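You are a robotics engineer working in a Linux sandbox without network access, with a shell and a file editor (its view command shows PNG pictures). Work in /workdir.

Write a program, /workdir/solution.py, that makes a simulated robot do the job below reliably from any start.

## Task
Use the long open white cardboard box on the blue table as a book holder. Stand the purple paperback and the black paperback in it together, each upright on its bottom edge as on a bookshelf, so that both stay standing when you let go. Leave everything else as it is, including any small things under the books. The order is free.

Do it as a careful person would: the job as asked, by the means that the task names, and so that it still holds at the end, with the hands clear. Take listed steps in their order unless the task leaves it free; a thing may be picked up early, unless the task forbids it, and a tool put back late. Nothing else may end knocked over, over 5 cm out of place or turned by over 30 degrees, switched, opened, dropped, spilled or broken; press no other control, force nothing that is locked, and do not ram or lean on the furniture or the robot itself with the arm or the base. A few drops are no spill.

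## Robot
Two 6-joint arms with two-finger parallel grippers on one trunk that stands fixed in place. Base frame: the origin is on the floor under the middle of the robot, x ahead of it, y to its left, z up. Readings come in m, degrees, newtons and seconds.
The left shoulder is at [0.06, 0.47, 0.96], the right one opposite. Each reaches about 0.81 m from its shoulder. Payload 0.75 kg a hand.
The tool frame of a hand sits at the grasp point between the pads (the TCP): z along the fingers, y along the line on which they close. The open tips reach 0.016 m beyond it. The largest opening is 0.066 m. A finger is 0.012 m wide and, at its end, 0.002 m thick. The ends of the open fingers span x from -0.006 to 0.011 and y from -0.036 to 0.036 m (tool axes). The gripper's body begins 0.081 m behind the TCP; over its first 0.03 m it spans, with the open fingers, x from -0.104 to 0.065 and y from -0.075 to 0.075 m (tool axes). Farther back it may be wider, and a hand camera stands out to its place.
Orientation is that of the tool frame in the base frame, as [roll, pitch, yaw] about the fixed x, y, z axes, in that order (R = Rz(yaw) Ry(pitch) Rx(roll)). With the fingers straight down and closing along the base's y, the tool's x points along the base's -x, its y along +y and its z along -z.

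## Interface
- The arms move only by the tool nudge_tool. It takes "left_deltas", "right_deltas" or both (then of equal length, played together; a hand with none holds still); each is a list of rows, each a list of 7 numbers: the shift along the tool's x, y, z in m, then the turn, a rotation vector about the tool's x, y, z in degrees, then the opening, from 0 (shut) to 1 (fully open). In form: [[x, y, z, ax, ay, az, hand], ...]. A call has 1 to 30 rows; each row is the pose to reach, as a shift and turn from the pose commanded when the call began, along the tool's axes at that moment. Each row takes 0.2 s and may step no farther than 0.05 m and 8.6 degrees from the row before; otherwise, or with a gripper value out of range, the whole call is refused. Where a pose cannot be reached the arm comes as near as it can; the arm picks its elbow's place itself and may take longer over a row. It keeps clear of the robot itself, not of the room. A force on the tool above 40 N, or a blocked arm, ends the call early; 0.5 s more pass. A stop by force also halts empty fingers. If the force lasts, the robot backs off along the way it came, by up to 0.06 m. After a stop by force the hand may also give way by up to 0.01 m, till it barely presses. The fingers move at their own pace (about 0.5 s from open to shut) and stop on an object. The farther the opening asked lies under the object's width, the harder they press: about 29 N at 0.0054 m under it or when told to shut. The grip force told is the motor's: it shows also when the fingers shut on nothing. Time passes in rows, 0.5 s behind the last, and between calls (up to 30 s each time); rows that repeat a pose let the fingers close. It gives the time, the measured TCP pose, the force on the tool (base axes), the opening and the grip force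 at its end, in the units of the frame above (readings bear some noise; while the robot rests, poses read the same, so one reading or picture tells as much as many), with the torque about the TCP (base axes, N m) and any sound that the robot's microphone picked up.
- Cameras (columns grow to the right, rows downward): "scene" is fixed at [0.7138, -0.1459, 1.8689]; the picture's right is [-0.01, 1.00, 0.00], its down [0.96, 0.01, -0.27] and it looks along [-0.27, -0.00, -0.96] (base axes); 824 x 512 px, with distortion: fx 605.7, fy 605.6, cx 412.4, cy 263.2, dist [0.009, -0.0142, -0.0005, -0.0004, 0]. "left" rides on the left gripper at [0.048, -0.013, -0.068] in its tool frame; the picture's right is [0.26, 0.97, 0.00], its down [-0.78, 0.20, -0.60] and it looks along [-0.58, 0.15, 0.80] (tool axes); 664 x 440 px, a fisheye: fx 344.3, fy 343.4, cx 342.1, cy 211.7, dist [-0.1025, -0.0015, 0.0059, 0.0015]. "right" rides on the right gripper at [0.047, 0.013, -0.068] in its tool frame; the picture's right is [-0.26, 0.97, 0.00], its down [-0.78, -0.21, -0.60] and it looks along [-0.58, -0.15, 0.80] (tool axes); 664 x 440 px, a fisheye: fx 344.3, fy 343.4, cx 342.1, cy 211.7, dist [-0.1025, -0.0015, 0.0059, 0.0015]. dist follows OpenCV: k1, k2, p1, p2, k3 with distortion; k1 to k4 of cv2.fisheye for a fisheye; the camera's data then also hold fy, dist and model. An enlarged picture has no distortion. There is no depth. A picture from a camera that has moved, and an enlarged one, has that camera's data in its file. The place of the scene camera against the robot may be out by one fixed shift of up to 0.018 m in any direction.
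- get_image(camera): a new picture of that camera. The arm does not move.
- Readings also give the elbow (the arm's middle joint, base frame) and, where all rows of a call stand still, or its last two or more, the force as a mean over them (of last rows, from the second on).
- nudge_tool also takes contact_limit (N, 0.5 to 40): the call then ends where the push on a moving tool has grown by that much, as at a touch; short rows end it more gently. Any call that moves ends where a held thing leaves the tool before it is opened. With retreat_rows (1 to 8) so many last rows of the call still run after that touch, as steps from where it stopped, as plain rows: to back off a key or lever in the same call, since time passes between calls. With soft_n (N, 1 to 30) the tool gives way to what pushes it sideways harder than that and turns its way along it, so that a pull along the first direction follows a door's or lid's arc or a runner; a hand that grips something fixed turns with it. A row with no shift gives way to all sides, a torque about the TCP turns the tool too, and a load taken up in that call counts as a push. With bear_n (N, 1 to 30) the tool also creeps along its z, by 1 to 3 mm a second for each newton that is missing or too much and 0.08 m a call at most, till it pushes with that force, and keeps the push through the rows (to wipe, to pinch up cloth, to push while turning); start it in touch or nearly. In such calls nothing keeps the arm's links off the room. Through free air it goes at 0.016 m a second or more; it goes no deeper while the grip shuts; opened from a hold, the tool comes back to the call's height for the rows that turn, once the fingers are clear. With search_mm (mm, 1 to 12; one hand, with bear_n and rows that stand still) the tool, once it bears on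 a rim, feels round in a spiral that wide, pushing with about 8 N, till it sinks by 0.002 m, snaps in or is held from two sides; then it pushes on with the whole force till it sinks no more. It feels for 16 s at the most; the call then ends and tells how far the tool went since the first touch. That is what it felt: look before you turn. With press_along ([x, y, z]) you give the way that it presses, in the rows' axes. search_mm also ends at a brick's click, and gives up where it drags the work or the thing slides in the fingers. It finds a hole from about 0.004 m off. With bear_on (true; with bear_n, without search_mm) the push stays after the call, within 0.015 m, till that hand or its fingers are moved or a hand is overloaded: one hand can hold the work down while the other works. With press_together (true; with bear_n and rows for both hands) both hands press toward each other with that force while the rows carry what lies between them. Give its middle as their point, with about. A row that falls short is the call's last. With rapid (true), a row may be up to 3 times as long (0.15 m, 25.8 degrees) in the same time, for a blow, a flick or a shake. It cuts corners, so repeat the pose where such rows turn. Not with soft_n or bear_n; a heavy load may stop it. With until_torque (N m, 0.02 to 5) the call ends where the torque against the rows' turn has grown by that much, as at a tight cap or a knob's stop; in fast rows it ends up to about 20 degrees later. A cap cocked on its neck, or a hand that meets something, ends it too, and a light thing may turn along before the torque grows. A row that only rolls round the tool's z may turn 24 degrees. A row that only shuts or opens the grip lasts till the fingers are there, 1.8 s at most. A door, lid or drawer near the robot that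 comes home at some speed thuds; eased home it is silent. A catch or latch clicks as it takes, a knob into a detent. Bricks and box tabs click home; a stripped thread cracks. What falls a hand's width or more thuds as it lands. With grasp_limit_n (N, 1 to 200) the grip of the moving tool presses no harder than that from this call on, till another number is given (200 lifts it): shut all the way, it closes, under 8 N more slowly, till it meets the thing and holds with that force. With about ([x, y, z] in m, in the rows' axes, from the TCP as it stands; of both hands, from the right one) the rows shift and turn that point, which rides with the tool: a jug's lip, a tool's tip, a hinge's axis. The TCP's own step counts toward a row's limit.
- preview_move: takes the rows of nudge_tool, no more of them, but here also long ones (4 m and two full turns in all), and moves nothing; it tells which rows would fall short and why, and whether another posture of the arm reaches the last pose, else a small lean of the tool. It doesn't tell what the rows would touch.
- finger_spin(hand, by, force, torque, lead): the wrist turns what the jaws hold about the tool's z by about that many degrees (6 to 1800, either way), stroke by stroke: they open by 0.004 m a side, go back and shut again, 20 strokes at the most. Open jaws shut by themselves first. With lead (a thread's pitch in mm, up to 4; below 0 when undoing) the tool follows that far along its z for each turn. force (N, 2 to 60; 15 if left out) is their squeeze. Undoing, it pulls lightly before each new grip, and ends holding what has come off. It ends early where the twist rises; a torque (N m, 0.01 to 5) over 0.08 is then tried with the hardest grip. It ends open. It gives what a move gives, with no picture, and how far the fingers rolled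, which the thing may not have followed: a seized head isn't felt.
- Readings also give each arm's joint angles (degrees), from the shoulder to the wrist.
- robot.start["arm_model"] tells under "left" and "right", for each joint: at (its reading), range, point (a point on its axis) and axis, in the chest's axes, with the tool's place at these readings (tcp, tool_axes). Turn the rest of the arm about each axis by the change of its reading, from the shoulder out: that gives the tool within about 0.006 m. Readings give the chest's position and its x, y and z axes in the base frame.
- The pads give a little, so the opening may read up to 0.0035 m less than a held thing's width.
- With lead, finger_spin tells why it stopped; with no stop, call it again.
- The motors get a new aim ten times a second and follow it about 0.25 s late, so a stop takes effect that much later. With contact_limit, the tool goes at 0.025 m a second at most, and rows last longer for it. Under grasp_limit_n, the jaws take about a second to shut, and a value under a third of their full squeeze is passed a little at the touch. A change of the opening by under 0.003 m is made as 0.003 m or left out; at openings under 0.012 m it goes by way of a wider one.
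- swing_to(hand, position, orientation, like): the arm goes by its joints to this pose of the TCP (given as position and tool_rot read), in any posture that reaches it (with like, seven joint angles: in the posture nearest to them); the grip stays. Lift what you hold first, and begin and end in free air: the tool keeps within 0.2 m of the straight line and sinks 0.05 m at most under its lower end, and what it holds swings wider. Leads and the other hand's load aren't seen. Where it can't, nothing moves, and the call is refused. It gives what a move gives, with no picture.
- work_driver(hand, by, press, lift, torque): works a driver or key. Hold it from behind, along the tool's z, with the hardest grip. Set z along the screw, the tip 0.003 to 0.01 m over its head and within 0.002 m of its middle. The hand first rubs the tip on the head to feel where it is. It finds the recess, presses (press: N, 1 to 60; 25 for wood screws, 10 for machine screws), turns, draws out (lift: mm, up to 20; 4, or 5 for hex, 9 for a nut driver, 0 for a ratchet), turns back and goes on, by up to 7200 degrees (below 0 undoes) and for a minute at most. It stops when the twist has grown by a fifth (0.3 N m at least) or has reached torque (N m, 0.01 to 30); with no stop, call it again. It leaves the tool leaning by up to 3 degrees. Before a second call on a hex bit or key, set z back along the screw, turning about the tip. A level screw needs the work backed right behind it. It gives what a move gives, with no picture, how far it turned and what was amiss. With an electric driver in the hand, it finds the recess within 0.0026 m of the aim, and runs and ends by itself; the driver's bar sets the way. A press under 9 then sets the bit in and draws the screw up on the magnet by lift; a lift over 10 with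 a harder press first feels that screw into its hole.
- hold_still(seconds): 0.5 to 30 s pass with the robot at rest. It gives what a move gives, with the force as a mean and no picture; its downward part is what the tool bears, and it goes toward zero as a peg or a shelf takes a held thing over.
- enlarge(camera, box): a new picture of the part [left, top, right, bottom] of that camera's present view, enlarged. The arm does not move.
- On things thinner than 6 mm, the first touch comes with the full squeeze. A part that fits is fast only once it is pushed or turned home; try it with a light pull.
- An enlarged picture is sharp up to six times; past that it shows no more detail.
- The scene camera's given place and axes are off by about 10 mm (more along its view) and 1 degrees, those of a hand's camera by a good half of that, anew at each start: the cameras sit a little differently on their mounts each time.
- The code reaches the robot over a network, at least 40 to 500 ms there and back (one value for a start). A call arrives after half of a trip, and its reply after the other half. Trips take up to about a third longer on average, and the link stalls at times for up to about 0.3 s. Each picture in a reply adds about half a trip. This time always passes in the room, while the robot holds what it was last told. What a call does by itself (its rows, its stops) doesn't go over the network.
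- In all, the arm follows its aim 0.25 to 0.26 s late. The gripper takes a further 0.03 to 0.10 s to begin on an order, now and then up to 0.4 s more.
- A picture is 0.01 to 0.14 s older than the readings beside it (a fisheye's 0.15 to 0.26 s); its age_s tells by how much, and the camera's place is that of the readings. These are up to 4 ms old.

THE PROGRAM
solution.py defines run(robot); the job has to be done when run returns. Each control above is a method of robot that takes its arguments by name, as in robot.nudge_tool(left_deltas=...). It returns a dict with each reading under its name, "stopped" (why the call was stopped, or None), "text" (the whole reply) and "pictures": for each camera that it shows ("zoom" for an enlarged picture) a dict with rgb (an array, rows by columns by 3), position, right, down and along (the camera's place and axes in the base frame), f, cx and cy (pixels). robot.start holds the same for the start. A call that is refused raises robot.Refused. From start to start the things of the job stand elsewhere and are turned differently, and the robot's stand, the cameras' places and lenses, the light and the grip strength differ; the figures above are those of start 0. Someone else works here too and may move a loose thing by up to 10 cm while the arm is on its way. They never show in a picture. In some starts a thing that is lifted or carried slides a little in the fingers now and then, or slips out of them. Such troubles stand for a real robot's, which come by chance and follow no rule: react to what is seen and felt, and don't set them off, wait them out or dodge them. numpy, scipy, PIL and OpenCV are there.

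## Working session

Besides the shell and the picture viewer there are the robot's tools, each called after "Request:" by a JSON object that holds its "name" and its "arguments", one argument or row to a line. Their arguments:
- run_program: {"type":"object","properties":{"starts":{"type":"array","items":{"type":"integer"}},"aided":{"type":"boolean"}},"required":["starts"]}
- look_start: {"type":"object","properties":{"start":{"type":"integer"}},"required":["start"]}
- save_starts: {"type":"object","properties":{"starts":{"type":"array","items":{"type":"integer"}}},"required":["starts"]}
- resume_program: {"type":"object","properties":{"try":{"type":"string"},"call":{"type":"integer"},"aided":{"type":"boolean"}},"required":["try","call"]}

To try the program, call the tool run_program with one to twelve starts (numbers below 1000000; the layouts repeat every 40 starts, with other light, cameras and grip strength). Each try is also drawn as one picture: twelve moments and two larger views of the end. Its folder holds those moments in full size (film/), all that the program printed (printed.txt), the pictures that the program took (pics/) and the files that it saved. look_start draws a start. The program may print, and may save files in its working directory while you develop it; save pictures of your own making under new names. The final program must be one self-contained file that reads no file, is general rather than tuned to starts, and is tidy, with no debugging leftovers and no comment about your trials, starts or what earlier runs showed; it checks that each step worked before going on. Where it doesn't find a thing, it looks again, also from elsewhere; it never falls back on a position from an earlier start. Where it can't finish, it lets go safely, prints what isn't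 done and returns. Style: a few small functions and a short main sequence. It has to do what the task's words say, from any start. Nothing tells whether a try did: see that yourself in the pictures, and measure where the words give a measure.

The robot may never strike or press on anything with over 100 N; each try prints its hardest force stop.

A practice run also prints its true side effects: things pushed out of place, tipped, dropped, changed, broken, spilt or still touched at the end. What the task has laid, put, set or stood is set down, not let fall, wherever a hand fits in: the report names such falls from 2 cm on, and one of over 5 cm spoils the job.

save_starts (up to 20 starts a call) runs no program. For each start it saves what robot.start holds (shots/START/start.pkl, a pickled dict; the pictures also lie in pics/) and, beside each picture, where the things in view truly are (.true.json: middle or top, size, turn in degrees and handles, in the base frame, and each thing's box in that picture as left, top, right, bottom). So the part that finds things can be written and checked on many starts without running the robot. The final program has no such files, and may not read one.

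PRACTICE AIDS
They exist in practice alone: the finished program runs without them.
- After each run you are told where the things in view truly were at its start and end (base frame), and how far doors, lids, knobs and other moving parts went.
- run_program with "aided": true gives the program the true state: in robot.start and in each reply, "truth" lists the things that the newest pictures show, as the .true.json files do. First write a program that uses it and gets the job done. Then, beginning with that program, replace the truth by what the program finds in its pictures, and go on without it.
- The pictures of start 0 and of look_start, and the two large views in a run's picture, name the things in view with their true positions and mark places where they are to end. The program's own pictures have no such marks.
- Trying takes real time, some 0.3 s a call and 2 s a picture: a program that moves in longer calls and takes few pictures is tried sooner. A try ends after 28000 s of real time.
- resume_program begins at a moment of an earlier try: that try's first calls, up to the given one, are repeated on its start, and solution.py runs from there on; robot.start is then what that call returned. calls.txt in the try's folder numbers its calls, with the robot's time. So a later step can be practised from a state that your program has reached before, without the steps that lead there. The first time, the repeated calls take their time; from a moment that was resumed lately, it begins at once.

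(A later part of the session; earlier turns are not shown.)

```bash
cd /workdir/dev; cat p5_job.py
```

```text
# ---------------------------------------------------------------- looking

class Overhead:
    """The fixed camera above the table."""

    def __init__(self, robot):
        self.robot, self.whole = robot, View(robot.get_image(camera="scene")["pictures"]["scene"])
        self.correction = pose()
        self.correction[:3, :3] = levelling(self.whole)

    def view(self, points=None):
        """A new picture: the whole scene, or enlarged round the given points."""
        if points is None:
            view = View(self.robot.get_image(camera="scene")["pictures"]["scene"])
        else:
            pixels, size = self.whole.pixels(points), self.whole.rgb.shape[1::-1]
            box = np.clip([pixels.min(0) - 35, pixels.max(0) + 35], 0, size).astype(int)
            view = View(self.robot.enlarge(camera="scene", box=box.ravel().tolist())["pictures"]["zoom"])
        view.camera[:3, :3] = self.correction[:3, :3] @ view.camera[:3, :3]
        view.camera[:3, 3] += self.correction[:3, 3]
        return view


ON_TABLE = doubt_of((0.008, 0.008, 0.012), (0.3, 0.3, 3))
FILLINGS = {"box": lambda blue, purple, bright: (1 - blue) * (1 - purple) * (0.5 + 0.5 * bright),
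            "purple": lambda blue, purple, bright: 0.4 * (1 - blue) + purple,
            "black": lambda blue, purple, bright: (1 - blue) * (1 - purple)}


def candidates(view, name, size, height):
    image, covered = table_map(view, height)
    return rectangles(image, covered, size, FILLINGS[name](*colours(image)))


def find_box(view, last=None, standing=()):
    """The box with these books in it, or None; once it is known, only near to where it was and turned much alike."""
    places = candidates(view, "box", BOX, TABLE + BOX[2] / 2)
    guesses = [(pose((x, y, TABLE), (0, 0, angle)), merit) for merit, x, y, angle in places]
    if last is not None:
        near = [(frame(guess[:3, 3], UP, guess[:3, 0] * (guess[:3, 0] @ last[:3, 0])), 0) for guess, _ in guesses
                if apart(guess, last)[0] < 0.15]
        guesses = [(last, 0.1), *near]
    fits = [(fit_box(view, guess, ON_TABLE, [place(guess @ book, BOOK_CORNERS) for book in standing], 500), merit)
            for guess, merit in guesses[:4]]
    box, _ = max(fits, key=lambda found: found[0].share + 0.3 * found[1], default=(None, 0))
    return frame(box.pose[:3, 3], UP, box.pose[:3, 0]) if box and box.share > 0.4 else None


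def find_book(view, name, others):
    """A book that lies cover up anywhere but where the other things are, or None.

    Where glare hides the picture on its cover, its top edge is taken to be the one toward the robot.
    """
    places = [p for p in candidates(view, name, BOOK, TABLE + 0.08)
              if all(np.hypot(*(other[:2, 3] - p[1:3])) > 0.09 for other in others)][:3]
    fits = [(fit(view, BOOK_SHAPE, pose((x, y, TABLE + 0.08), (0, 0, angle + flip)), ON_TABLE, 1.0, 200), merit)
            for merit, x, y, angle in places for flip in (0, 180)]
    book, _ = max(fits, key=lambda found: found[0].share + found[1] + 0.07 * found[0].pose[0, 0], default=(None, 0))
    return frame(book.pose[:3, 3], UP, book.pose[:3, 0]) if book and book.share > 0.35 else None


def see_close(arm, name, guess, along, across, turn):
    """A book's pose as the arm's own camera sees it; the guess may be out by so many m and degrees.

    Its long edges would fit as well if it had been pushed along itself, so a second fit searches that way.
    """
    view = arm.view()
    book = fit_close(view, name, guess, doubt_of((along, across, across), turn), 500 + int(1.5e5 * across))
    rival = fit_close(view, name, book.pose, doubt_of((0.04, across, across), turn), 1000)
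    ahead, aside, _ = np.abs((inv(book.pose) @ rival.pose)[:3, 3])
    if book.share < 0.62 or (rival.share > book.share + 0.025 and ahead > 0.012 + aside / 2):
        raise Trouble(f"the {arm.side} hand's camera does not show the {name} book where it should be")
    if book.pose[2, 3] < TABLE + 0.04:
        raise Trouble(f"the {name} book lies too low to get a finger under it")
    return book.pose


class Watch:
    """Two views of the box and what goes into it: from above, and from the side by the free hand."""

    MISMATCH = doubt_of((0.002, 0.007, 0.007), 0.4)

    def __init__(self, overhead, arm, box, standing):
        self.overhead, self.arm = overhead, arm
        self.region = place(box, block((-0.2, -0.08, 0), (0.2, 0.08, 0.38)))
        self.books = [place(box @ book, BOOK_CORNERS) for book in standing]
        doubt = doubt_of((0.004, 0.004, 0.002), (0.2, 0.2, 1.5))
        above = fit_box(overhead.view(self.region), box, doubt, self.books + arm.parts(), 300)
        self.box, view = frame(above.pose[:3, 3], UP, above.pose[:3, 0]), arm.view()
        beside = fit_box(view, self.box, doubt_of(0.02, 3), self.books, 2500)
        if above.share < 0.45 or beside.share < 0.5 or apart(box, self.box)[0] > 0.008:
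            raise Trouble("the box is not where it was")
        self.camera, self.box_seen = self.box @ inv(beside.pose) @ view.camera, beside.pose

    def see(self, guess, shift, turn, hold=None):
        """The pose of a book over or in the box; hold is the tool in its frame while it is held."""
        side, top = self.arm.view(), self.overhead.view(self.region)
        self.check_box(side, guess)
        side.camera, doubt = self.camera, doubt_of(shift, turn)

        def hiding(book):
            hand = [] if hold is None else hand_parts(book @ hold, BOOK[2])
            return [*self.books, place(self.box, BOX_CORNERS), *hand]

        def both(start, doubt):
            shape = unhidden(side, BOOK_SHAPE, start, hiding(start))
            beside = fit(side, shape, start, doubt, 1.5, 500 + int(1e5 * shift))
            return beside, fit_upright(top, beside.pose, beside.doubt + self.MISMATCH, hiding(beside.pose))

        def merit(fits):
            """Pads let a book slide along its covers but not across them, so a fit that lies aside counts less."""
            aside = (inv(guess) @ fits[1].pose)[2, 3]
            return fits[0].share + fits[1].share - 0.02 * (aside / shift) ** 2

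        hint = fit_upright(top, guess, doubt, hiding(guess))
        beside, above = max(both(guess, doubt), both(hint.pose, hint.doubt + self.MISMATCH + doubt / 4), key=merit)
        if beside.share < (0.5 if above.share > 0.25 else 0.62):
            raise Trouble("the book is not to be seen at the box")
        if above.share < 0.3:
            return beside.pose
        self.camera = pose(above.pose[:3, 3] - beside.pose[:3, 3]) @ self.camera
        return above.pose

    def check_box(self, side, book):
        """The box has to show in the side view just where it first did."""
        as_seen = self.box_seen @ inv(self.box)
        parts = [place(as_seen, part) for part in [*self.books, place(book, BOOK_CORNERS)]]
        if fit_box(side, self.box_seen, doubt_of(0.0015, 0.3), parts, 30).share < 0.4:
            raise Trouble("the box has moved")


def lean(book):
    """By how many degrees an upright book leans toward one of its covers."""
    return abs(np.degrees(np.arcsin(book[2, 2])))


def tilt(book):
    """By how many degrees a book is off upright, whichever way."""
    return np.degrees(np.arctan2(np.hypot(*book[:2, 0]), -book[2, 0]))


# ---------------------------------------------------------------- the steps

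# The looks on the way to a grip: the station, and how far out the book may then be (along, across, turn).
APPROACH = [(1, 0.013, 0.013, 3), (2, 0.005, 0.008, 1.5), (3, 0.005, 0.007, 1.2), *2 * [(3, 0.003, 0.004, 1)]]


class Job:
    """What is known of the table, and the steps that change it."""

    def __init__(self, robot):
        readings = dict(robot.start)
        self.robot, self.arms = robot, [Arm(robot, side, readings) for side in ("left", "right")]
        self.overhead, self.box = None, None
        self.lying, self.standing, self.stacks, self.steps = {}, {}, {}, collections.Counter()

    def other(self, arm):
        return self.arms[arm is self.arms[0]]

    def holders(self):
        return [arm for arm in self.arms if arm.load]

    def wanted(self):
        """The books that are not in the box and have not been given up."""
        return [name for name in NAMES if name not in self.standing and self.steps[name] < STEPS_PER_BOOK]

    def slots(self):
        return slots_beside(*(book[:2, 3] for book in self.standing.values()))

    def solids(self):
        """The box and the books in it, with a margin round them."""
        books = [place(self.box @ book, BOOK_CORNERS * 1.5) for book in self.standing.values()]
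        return [place(self.box, BOX_CORNERS * 1.15), *books]

    def travel(self, arm, stations, like=None):
        """Swing an arm to the first station, clear of the other arm and the standing books."""
        books = [place(self.box @ book, filled([BOOK_CORNERS])) for book in self.standing.values()]
        arm.travel(stations, np.vstack([self.other(arm).points(self.other(arm).joints)[0], *books]), like)

    def park(self, arm):
        """Bring a hand to its own side, out of the overhead view; a held book lies level there."""
        empty = frame((0.3, 0.56 * arm.sign, 1.12), -UP, (-1, 0, 0))
        self.travel(arm, [carrying(arm, (0.52, 0.38 * arm.sign, 1.03)) if arm.load else empty])

    def search(self, find):
        """Look for a thing from above, then again, then with the camera of each free hand."""
        for arm in [None, None, *(arm for arm in self.arms if not arm.load)]:
            if arm:
                lookout = frame((0.42, 0.2 * arm.sign, 1.25), (0.3, -0.2 * arm.sign, -1), (0, -1, 0))
                self.travel(arm, [lookout @ inv(arm.camera)])
            found = find(arm.view() if arm else self.overhead.view())
            if arm:
                self.park(arm)
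            if found is not None:
                break
        return found

    def survey(self):
        """With both hands out of the way, find the box and, unless one is held, the books."""
        for arm in sorted(self.arms, key=lambda arm: arm.load is not None):
            self.park(arm)
            if arm.camera is None:
                arm.calibrate()
        self.overhead = self.overhead or Overhead(self.robot)
        box = self.search(lambda view: find_box(view, self.box, self.standing.values()))
        if box is None:
            raise Trouble("the box is not to be seen")
        self.overhead.correction[2, 3] += TABLE - box[2, 3]
        self.box = raised(box, TABLE - box[2, 3])
        if self.standing:
            self.check_standing()
        if not self.holders():
            self.find_books()

    def find_books(self):
        self.lying = {}
        for name in self.wanted():
            book = self.search(lambda view: find_book(view, name, [self.box, *self.lying.values()]))
            if book is None:
                print(f"The {name} book is not to be seen.")
                self.steps[name] += 3
            else:
                self.lying[name] = book

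    def check_standing(self):
        """Keep as standing only the books whose tops still show where they were left."""
        books = {name: self.box @ book for name, book in self.standing.items()}
        view = self.overhead.view(place(self.box, BOX_CORNERS * (1, 1, 2.6)))
        for name, book in books.items():
            parts = [place(self.box, BOX_CORNERS), *(place(b, BOOK_CORNERS) for b in books.values() if b is not book)]
            seen = fit_upright(view, book, doubt_of((0.003, 0.008, 0.004), (2, 0.3, 0.3)), parts)
            if seen.share < 0.3:
                del self.standing[name]

    def plan(self):
        """The next book and the way to bring it into the box."""
        takes = {name: list(ways_to_take(self.arms, book, self.solids())) for name, book in self.lying.items()}
        held = {arm.load: [Move(0, np.zeros(6), arm, arm.slant, None)] for arm in self.holders()}
        takes.update(held)
        if len(takes) == 2:
            orders = [order for order in itertools.permutations(takes) if order[1] not in held]
            return first_of_two(self.arms, self.box, takes, orders)
        name, = takes
        return name, best_plan(takes[name], ways_to_stand(self.arms, self.box, self.slots()))

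    def advance(self):
        """Take the next step: fetch a book, or stand the one that is held."""
        if not self.lying:
            return
        name, plan = self.plan()
        self.steps[name] += 1
        if plan.cost > 8:
            for arm in self.holders():
                self.lay_down(arm)
            raise Trouble(f"the {name} book or the box is out of reach")
        if plan.stand.arm.load:
            self.stand(plan.stand)
            return
        if not self.holders():
            self.take(name, plan.take)
        if plan.stand.arm is not plan.take.arm:
            self.hand_over(plan.take.arm, plan.stand)

    def grasp(self, name, book, move):
        """Find a level book with the hand's camera and shut the fingers on its top corner."""
        arm, hold = move.arm, grip(move.arm, move.slant)
        like = arm.posture(taking_stations(book, hold), move.joints)[1]
        self.travel(arm, [overlooking(book, hold)], like)
        book = see_close(arm, name, book, 0.025, 0.025, 4)
        self.travel(arm, taking_stations(book, hold), like)
        for station, *doubt in APPROACH:
            tool = taking_stations(book, hold)[station]
            if apart(arm.tool, tool)[0] < 0.005:
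                break
            arm.go(tool, 0.015, 3)
            if arm.width < FULL_OPENING - 0.0015:
                raise Trouble(f"a finger of the {arm.side} hand presses on something")
            book = see_close(arm, name, book, *doubt)
        if apart(arm.tool, taking_stations(book, hold)[3])[0] > 0.02:
            raise Trouble(f"the {arm.side} hand does not get round the {name} book")
        arm.load, arm.slant, arm.held, arm.since = name, move.slant, inv(hold), arm.readings["time_s"]
        arm.set_fingers(0.0, 5)
        arm.check_grip()

    def take(self, name, move):
        """Grasp a lying book and lift it."""
        self.stacks[name] = self.lying[name][:3, 3]
        self.grasp(name, self.lying[name], move)
        move.arm.go(raised(move.arm.tool, 0.17), tries=1)
        move.arm.check_grip()

    def hand_over(self, giver, move):
        """Hold the book level between the arms, where the other hand takes its second top corner."""
        book, retreat = pose((0.55, 0, 1.03)), 0.12
        tool = book @ inv(giver.held)
        self.travel(giver, [tool, backed(tool, retreat)])
        giver.go(tool, tries=3)
        self.grasp(giver.load, book, move)
        giver.let_go(retreat)
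        move.arm.check_grip()
        self.park(giver)

    def stand(self, move):
        """Bring the held book over its place, lower it till it rests, let go and see that it stands."""
        arm, watcher, name, hold = move.arm, self.other(move.arm), move.arm.load, grip(move.arm, move.slant)
        goal, standing = standing_at(self.box, *move.slot, arm), list(self.standing.values())
        self.travel(watcher, [viewpoint(watcher, arm, goal, [self.box @ book for book in standing])])
        watch = Watch(self.overhead, watcher, self.box, standing)
        self.box = watch.box
        goal = standing_at(self.box, *move.slot, arm)
        self.travel(arm, placing_stations(goal, hold))
        arm.go(placing_stations(goal, hold)[1], tries=1)
        book = lower_in(arm, watch, goal, hold)
        self.standing[name] = inv(self.box) @ book
        arm.let_go()
        arm.go(placing_stations(goal, inv(arm.held))[-1], tries=1)
        self.standing[name] = inv(self.box) @ watch.see(book, 0.008, 2.5)

    def draw_back(self):
        """After a step that failed: keep a book that is still held, and get both hands up and clear."""
        for arm in self.holders():
            with arm.regardless():
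                arm.set_fingers(0.0, 2)
        holder = min((arm for arm in self.holders() if arm.grips()), key=lambda arm: arm.since, default=None)
        for arm in sorted(self.arms, key=lambda arm: arm is holder):
            with arm.regardless():
                if arm is not holder and (arm.load or arm.tool[2, 3] < 1.08):
                    arm.let_go()
                arm.go(raised(arm.tool, np.clip(1.08 - arm.tool[2, 3], 0, 0.2)), tries=1)
        if holder:
            with holder.regardless():
                self.check_hold(holder)

    def see_held(self, arm, slants):
        """The fit of a level book, held at about one of these slants, in the overhead view."""
        view = self.overhead.view(place(arm.tool, block((-0.17, 0, -0.17), (0.17, 0, 0.17))))
        hand, doubt = hand_parts(arm.tool, arm.width), doubt_of(0.02, 4)
        guesses = [arm.tool @ inv(grip(arm, slant)) for slant in slants]
        return max((fit(view, unhidden(view, BOOK_SHAPE, guess, hand), guess, doubt, 1.5, 600) for guess in guesses),
                   key=lambda book: book.share)

    def check_hold(self, arm):
        """Show a held book to the overhead camera, and allow for how far it has turned between the pads."""
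        self.park(self.other(arm))
        self.travel(arm, [carrying(arm, (0.55, 0.05 * arm.sign, 1.03))])
        book = self.see_held(arm, range(-30, 190, 15))
        slant = -arm.sign * heading(arm.tool[:3, 2] @ book.pose[:3, :3])
        if book.share > 0.5 and abs(slant - arm.slant) > 8:
            arm.slant = slant
        arm.held = inv(grip(arm, arm.slant))

    def lay_down(self, arm):
        """Lay a held book gently where a book was taken from or, if that is out of reach, across the empty box."""
        places = [self.stacks[name] for name in (arm.load, *self.standing)]
        if not self.standing:
            places.append(self.box[:3, 3] + (BOX[2] + BOOK[2] / 2) * UP)
        ways = [(spot, laying_stations(pose(spot, (0, 0, angle)), grip(arm, arm.slant)))
                for spot in places for angle in sorted(range(-120, 121, 15), key=abs)]
        spot, stations = min(ways, key=lambda way: max(1, arm.posture(way[1])[0]) + blocked(way[1], self.solids()) / 2)
        self.travel(arm, stations)
        arm.go(stations[1])
        book = self.see_held(arm, [arm.slant])
        if book.share > 0.5:
            arm.go(pose((spot - book.pose[:3, 3]) * (1, 1, 0)) @ arm.tool)
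        arm.set_down()
        arm.let_go()
        arm.go(raised(arm.tool, 0.17), tries=1)

    def finish(self):
        """Let go of what is still held, take the hands away and say how the job stands."""
        for arm in self.arms:
            with arm.regardless():
                if arm.load:
                    self.lay_down(arm)
                self.park(arm)
        for name in NAMES:
            if name in self.standing and tilt(self.standing[name]) < 5:
                print(f"The {name} book stands in the box.")
            else:
                print(f"Not done: the {name} book does not stand upright in the box.")


def lower_in(arm, watch, goal, hold):
    """Steer the held book, by what the watch sees, until it rests upright at its goal."""
    def measure(shift=0.008, turn=2.5):
        arm.check_grip()
        book = watch.see(arm.tool @ arm.held, shift, turn, hold)
        arm.held = inv(arm.tool) @ book
        return book

    def steer(target, near, tries):
        for _ in range(tries):
            arm.go(target @ inv(arm.held), 0.015, 3)
            off = inv(target) @ measure()
            if np.all(np.abs(off[:3, 3]) < near) and np.linalg.norm(turn_of(off)) < 2.5:
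                return
        if np.any(np.abs(off[:3, 3]) > 2 * np.array(near)):
            raise Trouble("the book cannot be brought over its place")

    measure(0.02, 4)
    short, over = (station @ inv(hold) for station in placing_stations(goal, hold)[1:3])
    steer(short, (0.02, 0.02, 0.01), 3)
    steer(over, (0.012, 0.007, 0.005), 4)
    arm.lower(4.4)
    book = measure()
    for most_tilt in (4.5, 6, 12):
        if lean(book) > 2 or tilt(book) > 3 or np.any(np.abs((inv(goal) @ book)[1:3, 3]) > (0.012, 0.005)):
            steer(raised(goal, max(book[2, 3] - goal[2, 3], 0.022)), (0.02, 0.012, 0.005), 2)
        arm.set_down()
        book = measure()
        if book[2, 3] - goal[2, 3] > BOX[2] / 2:
            raise Trouble("the book has caught on something")
        if lean(book) < 3.5 and tilt(book) < most_tilt:
            return book
    raise Trouble("the book does not come to rest upright")


def run(robot):
    warnings.simplefilter("ignore")
    job = Job(robot)
    for _ in range(ROUNDS):
        try:
            job.survey()
            if not job.wanted() or any(arm.load not in job.wanted() for arm in job.holders()):
                break
            job.advance()
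        except (Trouble, robot.Refused) as trouble:
            print(f"Trouble: {trouble}.")
            job.draw_back()
    job.finish()
```

```bash
cd /workdir/dev; cat p4_plan.py; cat p0_head.py; cat dbg.py; cat build.sh; cat tr.sh; ls ../runs/033_start141
```

```text
# ---------------------------------------------------------------- grips and plans

def grip(arm, slant):
    """The tool in a book's frame, slanting in over one top corner, with a finger on each cover."""
    cos, sin = np.cos(np.radians(slant)), np.sin(np.radians(slant))
    along = np.array([cos, -arm.sign * sin, 0])
    tips = np.array([0.026 - BOOK[0] / 2, 0.02 * arm.sign, 0])
    return frame(tips - 0.016 * along, along, (sin, arm.sign * cos, 0))


def dipped(tool, angle):
    """The tool with its fingers pointing lower by that angle."""
    axis = np.cross(UP, tool[:3, 2])
    return tool @ pose(turn=angle * (axis / np.linalg.norm(axis)) @ tool[:3, :3])


def overlooking(book, hold):
    """The tool's pose from which its camera shows the whole of a lying book."""
    tool = dipped(book @ hold @ pose(turn=(0, 20, 0)), 36)
    tool[:3, 3] = book[:3, 3] - tool[:3, :3] @ (-0.11, 0, 0.15) + 0.035 * UP
    return tool


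def taking_stations(book, hold):
    """Tool poses for a lying book: above it, looking at its corner, before it, round it, and lifted."""
    tool = raised(dipped(book @ hold, 5), 0.007)
    looking = raised(tool @ pose((0.032, 0, -0.1)), 0.055)
    return [raised(looking, 0.055), looking, tool @ pose((0.012, 0, -0.055)), tool, raised(tool, 0.17)]


def carrying(arm, position):
    """The tool's pose at which the held book lies level at about that place."""
    return pose(position) @ grip(arm, np.clip(arm.slant, min(SLANTS), max(SLANTS)))


def laying_stations(book, hold):
    """Tool poses for laying a book down: high over its place, just over it, on it, and drawn back."""
    tool = dipped(book @ hold, 5)
    return [raised(tool, 0.17), raised(tool, 0.04), tool, backed(tool, 0.08)]


def standing_at(box, along, across, way, arm):
    """An upright book in the box, for an arm that reaches in along way times the box's x."""
    return box @ frame((along, across, FLOOR + BOOK[0] / 2), (0, way * arm.sign, 0), -UP)


def placing_stations(goal, hold):
    """Tool poses for standing a book: high up, short of the box, over it, in it, drawn back and clear."""
    tool = goal @ hold
    back = -tool[:3, 2] * (1, 1, 0) / np.linalg.norm(tool[:2, 2])
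    short, away = pose(0.1 * back + 0.22 * UP) @ tool, backed(tool, 0.08)
    high, clear = pose(0.04 * (back + UP)) @ short, pose(0.04 * back + 0.09 * UP) @ away
    return [high, short, raised(tool, 0.115), tool, away, clear]


def watching(arm, target, azimuth):
    """The tool's pose from which its camera looks at the target from that side, slightly downward."""
    along = pose(turn=(0, 0, azimuth))[:3, :3] @ (0.33, 0, -0.12)
    return frame(target - along, along, np.cross(UP, along)) @ inv(arm.camera)


def viewpoint(watcher, holder, goal, standing):
    """The pose from which the free hand best sees a book go to its goal."""
    target, stations = goal[:3, 3] + 0.07 * UP, placing_stations(goal, inv(holder.held))
    flip = np.sign(holder.posture(stations)[1][4])
    busy = cKDTree(holder.points(holder.inverse(np.array(stations), flip)).reshape(-1, 3))

    def cost(azimuth):
        strain, joints = watcher.posture([watching(watcher, target, azimuth)], np.zeros(6))
        crowding = max(0, 0.12 - busy.query(watcher.points(joints)[0])[0].min())
        slant = abs((azimuth - heading(stations[0][:3, 2]) + 180) % 360 - 180)
        behind = sum(np.cos(np.radians(azimuth - heading(goal[:3, 3] - book[:3, 3]))) > 0.3 for book in standing)
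        return strain ** 4 + 30 * crowding + min(abs(slant - 50) + 10, abs(slant - 140)) / 100 + 0.3 * behind

    return watching(watcher, target, min(range(-180, 180, 10), key=lambda a: cost(a) + RANDOM.uniform(0, 0.05)))


Move = collections.namedtuple("Move", "cost joints arm slant slot")
Plan = collections.namedtuple("Plan", "cost take stand")


def slots_beside(other=None):
    """Places (along, across, way) in the box, beside the book that stands there at (along, across) if any.

    The second book stays nearer to its hand than the first, so that the fingers have room to open.
    """
    if other is None:
        return list(itertools.product((-0.018, 0, 0.018), (LANE, -LANE), (1, -1)))
    across = np.clip(other[1] - np.sign(other[1]) * 2 * LANE, -LANE - 0.004, LANE + 0.004)
    alongs = {way: np.clip(other[0] - STAGGER * way, -END, END) for way in (1, -1)}
    return [(along, across, way) for way, along in alongs.items() if (other[0] - along) * way > 0.015]


def blocked(stations, solids):
    """Whether the hand meets one of these convex solids at any of the stations."""
    hand = place(np.array(stations), HAND_POINTS)
    return any((Delaunay(solid).find_simplex(hand) >= 0).any() for solid in solids)


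def ways_to_take(arms, book, solids):
    for arm, slant in itertools.product(arms, SLANTS):
        stations = taking_stations(book, grip(arm, slant))
        cost = 3 * blocked(stations, solids) + abs(slant - 55) / 300
        for strain, joints in arm.postures(stations):
            yield Move(strain ** 4 + cost, joints, arm, slant, None)


def ways_to_stand(arms, box, slots):
    for arm, slot in itertools.product(arms, slots):
        cost = (slot[0] / 0.09) ** 2 + (abs(slot[0]) >= END)
        for slant in sorted({*SLANTS, min(arm.slant, 90)}):
            for strain, joints in arm.postures(placing_stations(standing_at(box, *slot, arm), grip(arm, slant))):
                yield Move(strain ** 4 + cost + abs(slant - 55) / 300, joints, arm, slant, slot)


def best_plan(takes, stands):
    """The easiest pair of a way to take a book and a way to stand it, with a handover if need be."""
    def cost(take, stand):
        if take.arm is stand.arm:
            return np.abs(take.joints - stand.joints).sum() / 1500 + 99 * (take.slant != stand.slant)
        hands_fit = 45 <= take.slant <= 110 and 45 <= stand.slant and take.slant + stand.slant >= 105
        return 1 + abs(take.joints[3]) / 1500 + 99 * (not hands_fit)

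    pairs = itertools.product(takes, stands)
    return min((Plan(take.cost + stand.cost + cost(take, stand), take, stand) for take, stand in pairs),
               key=lambda plan: plan.cost)


def first_of_two(arms, box, takes, orders):
    """Which book to stand first, and how, so that the other is easy as well."""
    options = []
    for slot in slots_beside():
        now, later = (list(ways_to_stand(arms, box, slots)) for slots in ([slot], slots_beside(slot)))
        for one, other in orders:
            first, second = best_plan(takes[one], now), best_plan(takes[other], later)
            hiding = place(inv(box), second.stand.arm.shoulder * (1, -1, 1))[1] * slot[1] > 0
            options.append((first.cost + second.cost + 0.2 * hiding, one, first))
    return min(options, key=lambda option: option[0])[1:]
"""Stand the purple and the black paperback upright in the open white box.

Each book is taken by a top corner, handed to the other arm if only that one reaches the box,
and lowered into the box under the eyes of the scene camera and the free hand's camera.

Poses are 4x4 matrices in the base frame. A book's frame has x toward its bottom
edge, y toward its fore-edge and z out of its front cover. The box's frame lies on
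the table under its middle, with x along its length.
"""
import collections
import contextlib
import functools
import itertools
import warnings

import cv2
import numpy as np
from scipy.ndimage import distance_transform_edt, map_coordinates
from scipy.spatial import Delaunay, cKDTree
from scipy.spatial.transform import Rotation

TABLE = 0.72                                        # height of the table's top
BOOK = np.array([0.178, 0.112, 0.022])
COVER_PICTURE = (-0.0155, 0.0584, -0.039, 0.0506)   # x and y range of the picture on a front cover
BOX = np.array([0.226, 0.108, 0.072])
FLOOR = 0.0025                                      # thickness of the box's floor
LANE, STAGGER = 0.025, 0.035                        # a book's way from the box's middle line, and along from the other
END = 0.045                                         # how far along from the box's middle a book may stand
FREE_AIR, TRUNK = 0.91, 0.1                         # the hands swing above this z and ahead of this x
FULL_OPENING = 0.066
DIRECTIONS = 18                                     # classes into which a picture's edges are sorted
SLANTS = (30, 45, 60, 75)                           # angles between the fingers and a book's spine
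NAMES = ("purple", "black")
ROUNDS, STEPS_PER_BOOK = 18, 7
RANDOM = np.random.default_rng(0)
UP = np.array([0.0, 0.0, 1.0])


# ---------------------------------------------------------------- geometry

def pose(position=(0, 0, 0), turn=(0, 0, 0)):
    """A pose from a position and a rotation vector in degrees."""
    result = np.eye(4)
    result[:3, :3] = Rotation.from_rotvec(turn, degrees=True).as_matrix()
    result[:3, 3] = position
    return result


def frame(position, z, x):
    """A pose with the given z axis and an x axis as near to x as it can be."""
    z = np.asarray(z, float) / np.linalg.norm(z)
    y = np.cross(z, x)
    y /= np.linalg.norm(y)
    result = pose(position)
    result[:3, :3] = np.column_stack([np.cross(y, z), y, z])
    return result


def inv(p):
    return np.linalg.inv(p)


def place(p, points):
    """Points of a thing's own frame at its pose, or at each of many poses."""
    shift = p[:3, 3] if p.ndim == 2 else p[:, None, :3, 3]
    return np.asarray(points) @ np.swapaxes(p[..., :3, :3], -1, -2) + shift


def turn_of(p):
    return Rotation.from_matrix(p[:3, :3]).as_rotvec(degrees=True)


def apart(a, b):
    """Distance (m) and angle (degrees) between two poses."""
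    step = inv(a) @ b
    return np.linalg.norm(step[:3, 3]), np.linalg.norm(turn_of(step))


def heading(direction):
    return np.degrees(np.arctan2(direction[1], direction[0]))


def raised(p, height):
    return pose(height * UP) @ p


def backed(tool, distance):
    return tool @ pose((0, 0, -distance))




# ---- development only
import pickle as _pk, sys as _sys, traceback as _tb
np.set_printoptions(suppress=True, linewidth=220, precision=3)
_LOG=[];_ST={'truth':None,'n':0,'readings':None}
def _tr(truth):
    return ' '.join('%s%s y%d t%d f%.3f'%(t['name'][:3],np.array(t['centre']),t['yaw'],t['tilt'],t['foot_top_z'][0]) for t in (truth or []) if t['name'] in('paperback','tissue box'))
class _Spy:
    def __init__(s,robot): s._r=robot;s.start=robot.start;s.Refused=robot.Refused
    def __getattr__(s,name):
        f=getattr(s._r,name)
        def g(**kw):
            try: r=f(**kw);_ST['n']+=1
            except s.Refused as e: print('REFUSED after #%d'%_ST['n'],e,np.round(kw.get('like',0)));print('refused after',_ST['n'],file=_ST['out']);raise
            if r.get('pictures'):
                _ST['truth']=r.get('truth')
                for p in r['pictures'].values(): p['call']=_ST['n']
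                print('#%d %s %s'%(_ST['n'],kw.get('camera'),_tr(r.get('truth'))))
            else:
                k=kw.get('hand') or ('left' if 'left_deltas' in kw else 'right');_ST['readings']={a:b for a,b in r.items() if a not in('text','pictures')}
                who='<'.join(x.name for x in _tb.extract_stack()[-6:-2][::-1])
                extra=[l for l in r['text'].split('\n') if not l.startswith(('time_s','left_','right_','chest')) and 'joints allow' not in l and l.strip()]
                print('   #%d t%.0f %s %s p%s q%s F%s w%.4f %s %s'%(_ST['n'],r['time_s'],k[0],who,np.array(r[k+'_position']),np.round(np.delete(r[k+'_joint angles'],2)).astype(int),np.round(r[k+'_ft_force']).astype(int),r[k+'_gripper_width'],r['stopped'] or '',extra or ''))
            return r
        return g
_fit=fit
def fit(view,shape,guess,spread,*a,**kw):
    res=_fit(view,shape,guess,spread,*a,**kw);p,share=res[:2]
    st=[x.name for x in _tb.extract_stack()];who='<'.join([x for x in st if x!='fit_close'][-2:-4:-1])
    if 'find_box' in st or 'find_book' in st or (who=='fit_box<check_box' and share>0.55): return res
    d=inv(guess)@p;kind='fing' if shape is FINGERS_SHAPE else 'box' if shape[0][:,2].max()>0.05 else 'book'
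    ax=p[:3,0] if abs(p[2,0])>0.7 else p[:3,2]
    print('      fit %s %s share %.2f n%d at %s h%.1f lean(y,z) %s step %s %s'%(who,kind,share,shape.shape[1],p[:3,3],heading(p[:,1] if abs(p[2,0])>0.7 else p[:,0]),np.degrees(p[2,1:3] if abs(p[2,0])>0.7 else p[2,:2]).round(1),(d[:3,3]*1000).round(),turn_of(d).round(1)))
    _LOG.append(dict(who=who,kind=kind,data={k:v for k,v in view.data.items() if k!='rgb'},jpg=cv2.imencode('.png',view.rgb)[1] if not _LOG or _LOG[-1]['data'].get('call')!=view.data.get('call') else None,camera=view.camera.copy(),hidden=np.packbits(view.hidden),shape=shape,guess=guess,spread=spread,pose=p,share=share,truth=_ST['truth'],readings=_ST['readings']))
    return res
def _wrap(owner,name,show):
    f=getattr(owner,name)
    def g(*a,**kw):
        r=f(*a,**kw);show(r,*a);return r
    setattr(owner,name,g)
_wrap(Job,'plan',lambda r,job:print('PLAN',r[0],r[1].take.arm.side,r[1].take.slant,r[1].stand.arm.side,r[1].stand.slant,np.array(r[1].stand.slot),round(r[1].cost,2)))
_wrap(Job,'survey',lambda r,job:print('SURVEY box',job.box[:3,3],round(heading(job.box[:,0])),{k:(v[:3,3],round(heading(v[:,0]))) for k,v in job.lying.items()},{k:v[:3,3] for k,v in job.standing.items()}))
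def _seen(r,w,*a):
    T=_ST['truth'] or [];tb=[t for t in T if t['name']=='tissue box'];est=inv(w.box)@r;msg=''
    if tb: _ST['tb']=tb[0]
    bs=[t for t in T if t['name']=='paperback']
    if bs and 'tb' in _ST:
        tbox=pose((*_ST['tb']['centre'][:2],0.72),(0,0,_ST['tb']['yaw']))
        if tbox[:3,0]@w.box[:3,0]<0: tbox=tbox@pose(turn=(0,0,180))
        t=min(bs,key=lambda t:np.linalg.norm(place(inv(tbox),np.array(t['centre']))-est[:3,3]))
        msg='err %s true tilt %d foot %.0f'%(((est[:3,3]-place(inv(tbox),np.array(t['centre'])))*1000).round(),t['tilt'],(t['foot_top_z'][0]-.723)*1000)
    print('SEEN #%d at %s lean %s %s'%(_ST['n'],(est[:3,3]*1000).round(),np.degrees(est[2,1:3]).round(1),msg))
_wrap(Watch,'see',_seen)
_draw=Job.draw_back
def _d(job):
    print('TROUBLE #%d'%_ST['n'],_sys.exc_info()[1]);print('TROUBLE #%d'%_ST['n'],str(_sys.exc_info()[1])[:130],'<'.join(x.name for x in _tb.extract_tb(_sys.exc_info()[2])[:0:-1]),file=_ST['out']);job.robot.get_image(camera='scene');_draw(job)
Job.draw_back=_d
_run=run
def run(robot):
    out=_ST['out']=_sys.stdout;_sys.stdout=f=open('trace.txt','w')
    try: _run(_Spy(robot))
    except Exception as e: _tb.print_exc(file=f);print(repr(e)[:200],'<'.join(x.name for x in _tb.extract_tb(e.__traceback__)[::-1]),file=out)
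    f.close();print(*open('trace.txt').read().split('\n')[-3:-1],file=out);_sys.stdout=out
    _pk.dump(_LOG,open('log.pkl','wb'))
cd /workdir/dev
cat p0_head.py p1_see.py p3_arm.py p4_plan.py p5_job.py > lib.py
if [ "$1" = final ]; then cp lib.py ../solution.py; else cat lib.py dbg.py > ../solution.py; fi
python3 -m py_compile ../solution.py && wc -l ../solution.py
# usage: tr.sh RUN START FROM TO
d=$(printf "/workdir/runs/%03d_start%s" $1 $2)
awk -v a=$3 -v b=$4 '{ if (match($0,/^ *#[0-9]+/)) { n=substr($0,RSTART,RLENGTH); gsub(/[ #]/,"",n); n+=0 } if (n>=a && n<=b) print }' $d/trace.txt | sed 's/<run//g; s/shift<go</go</; s/  */ /g; s/\[ /[/g; s/ \]/]/g; s/lean(y,z)/lean/; s/ book share//' | cut -c1-${5:-190}
calls.txt
film
film.png
pics
printed.txt
solution.py
```

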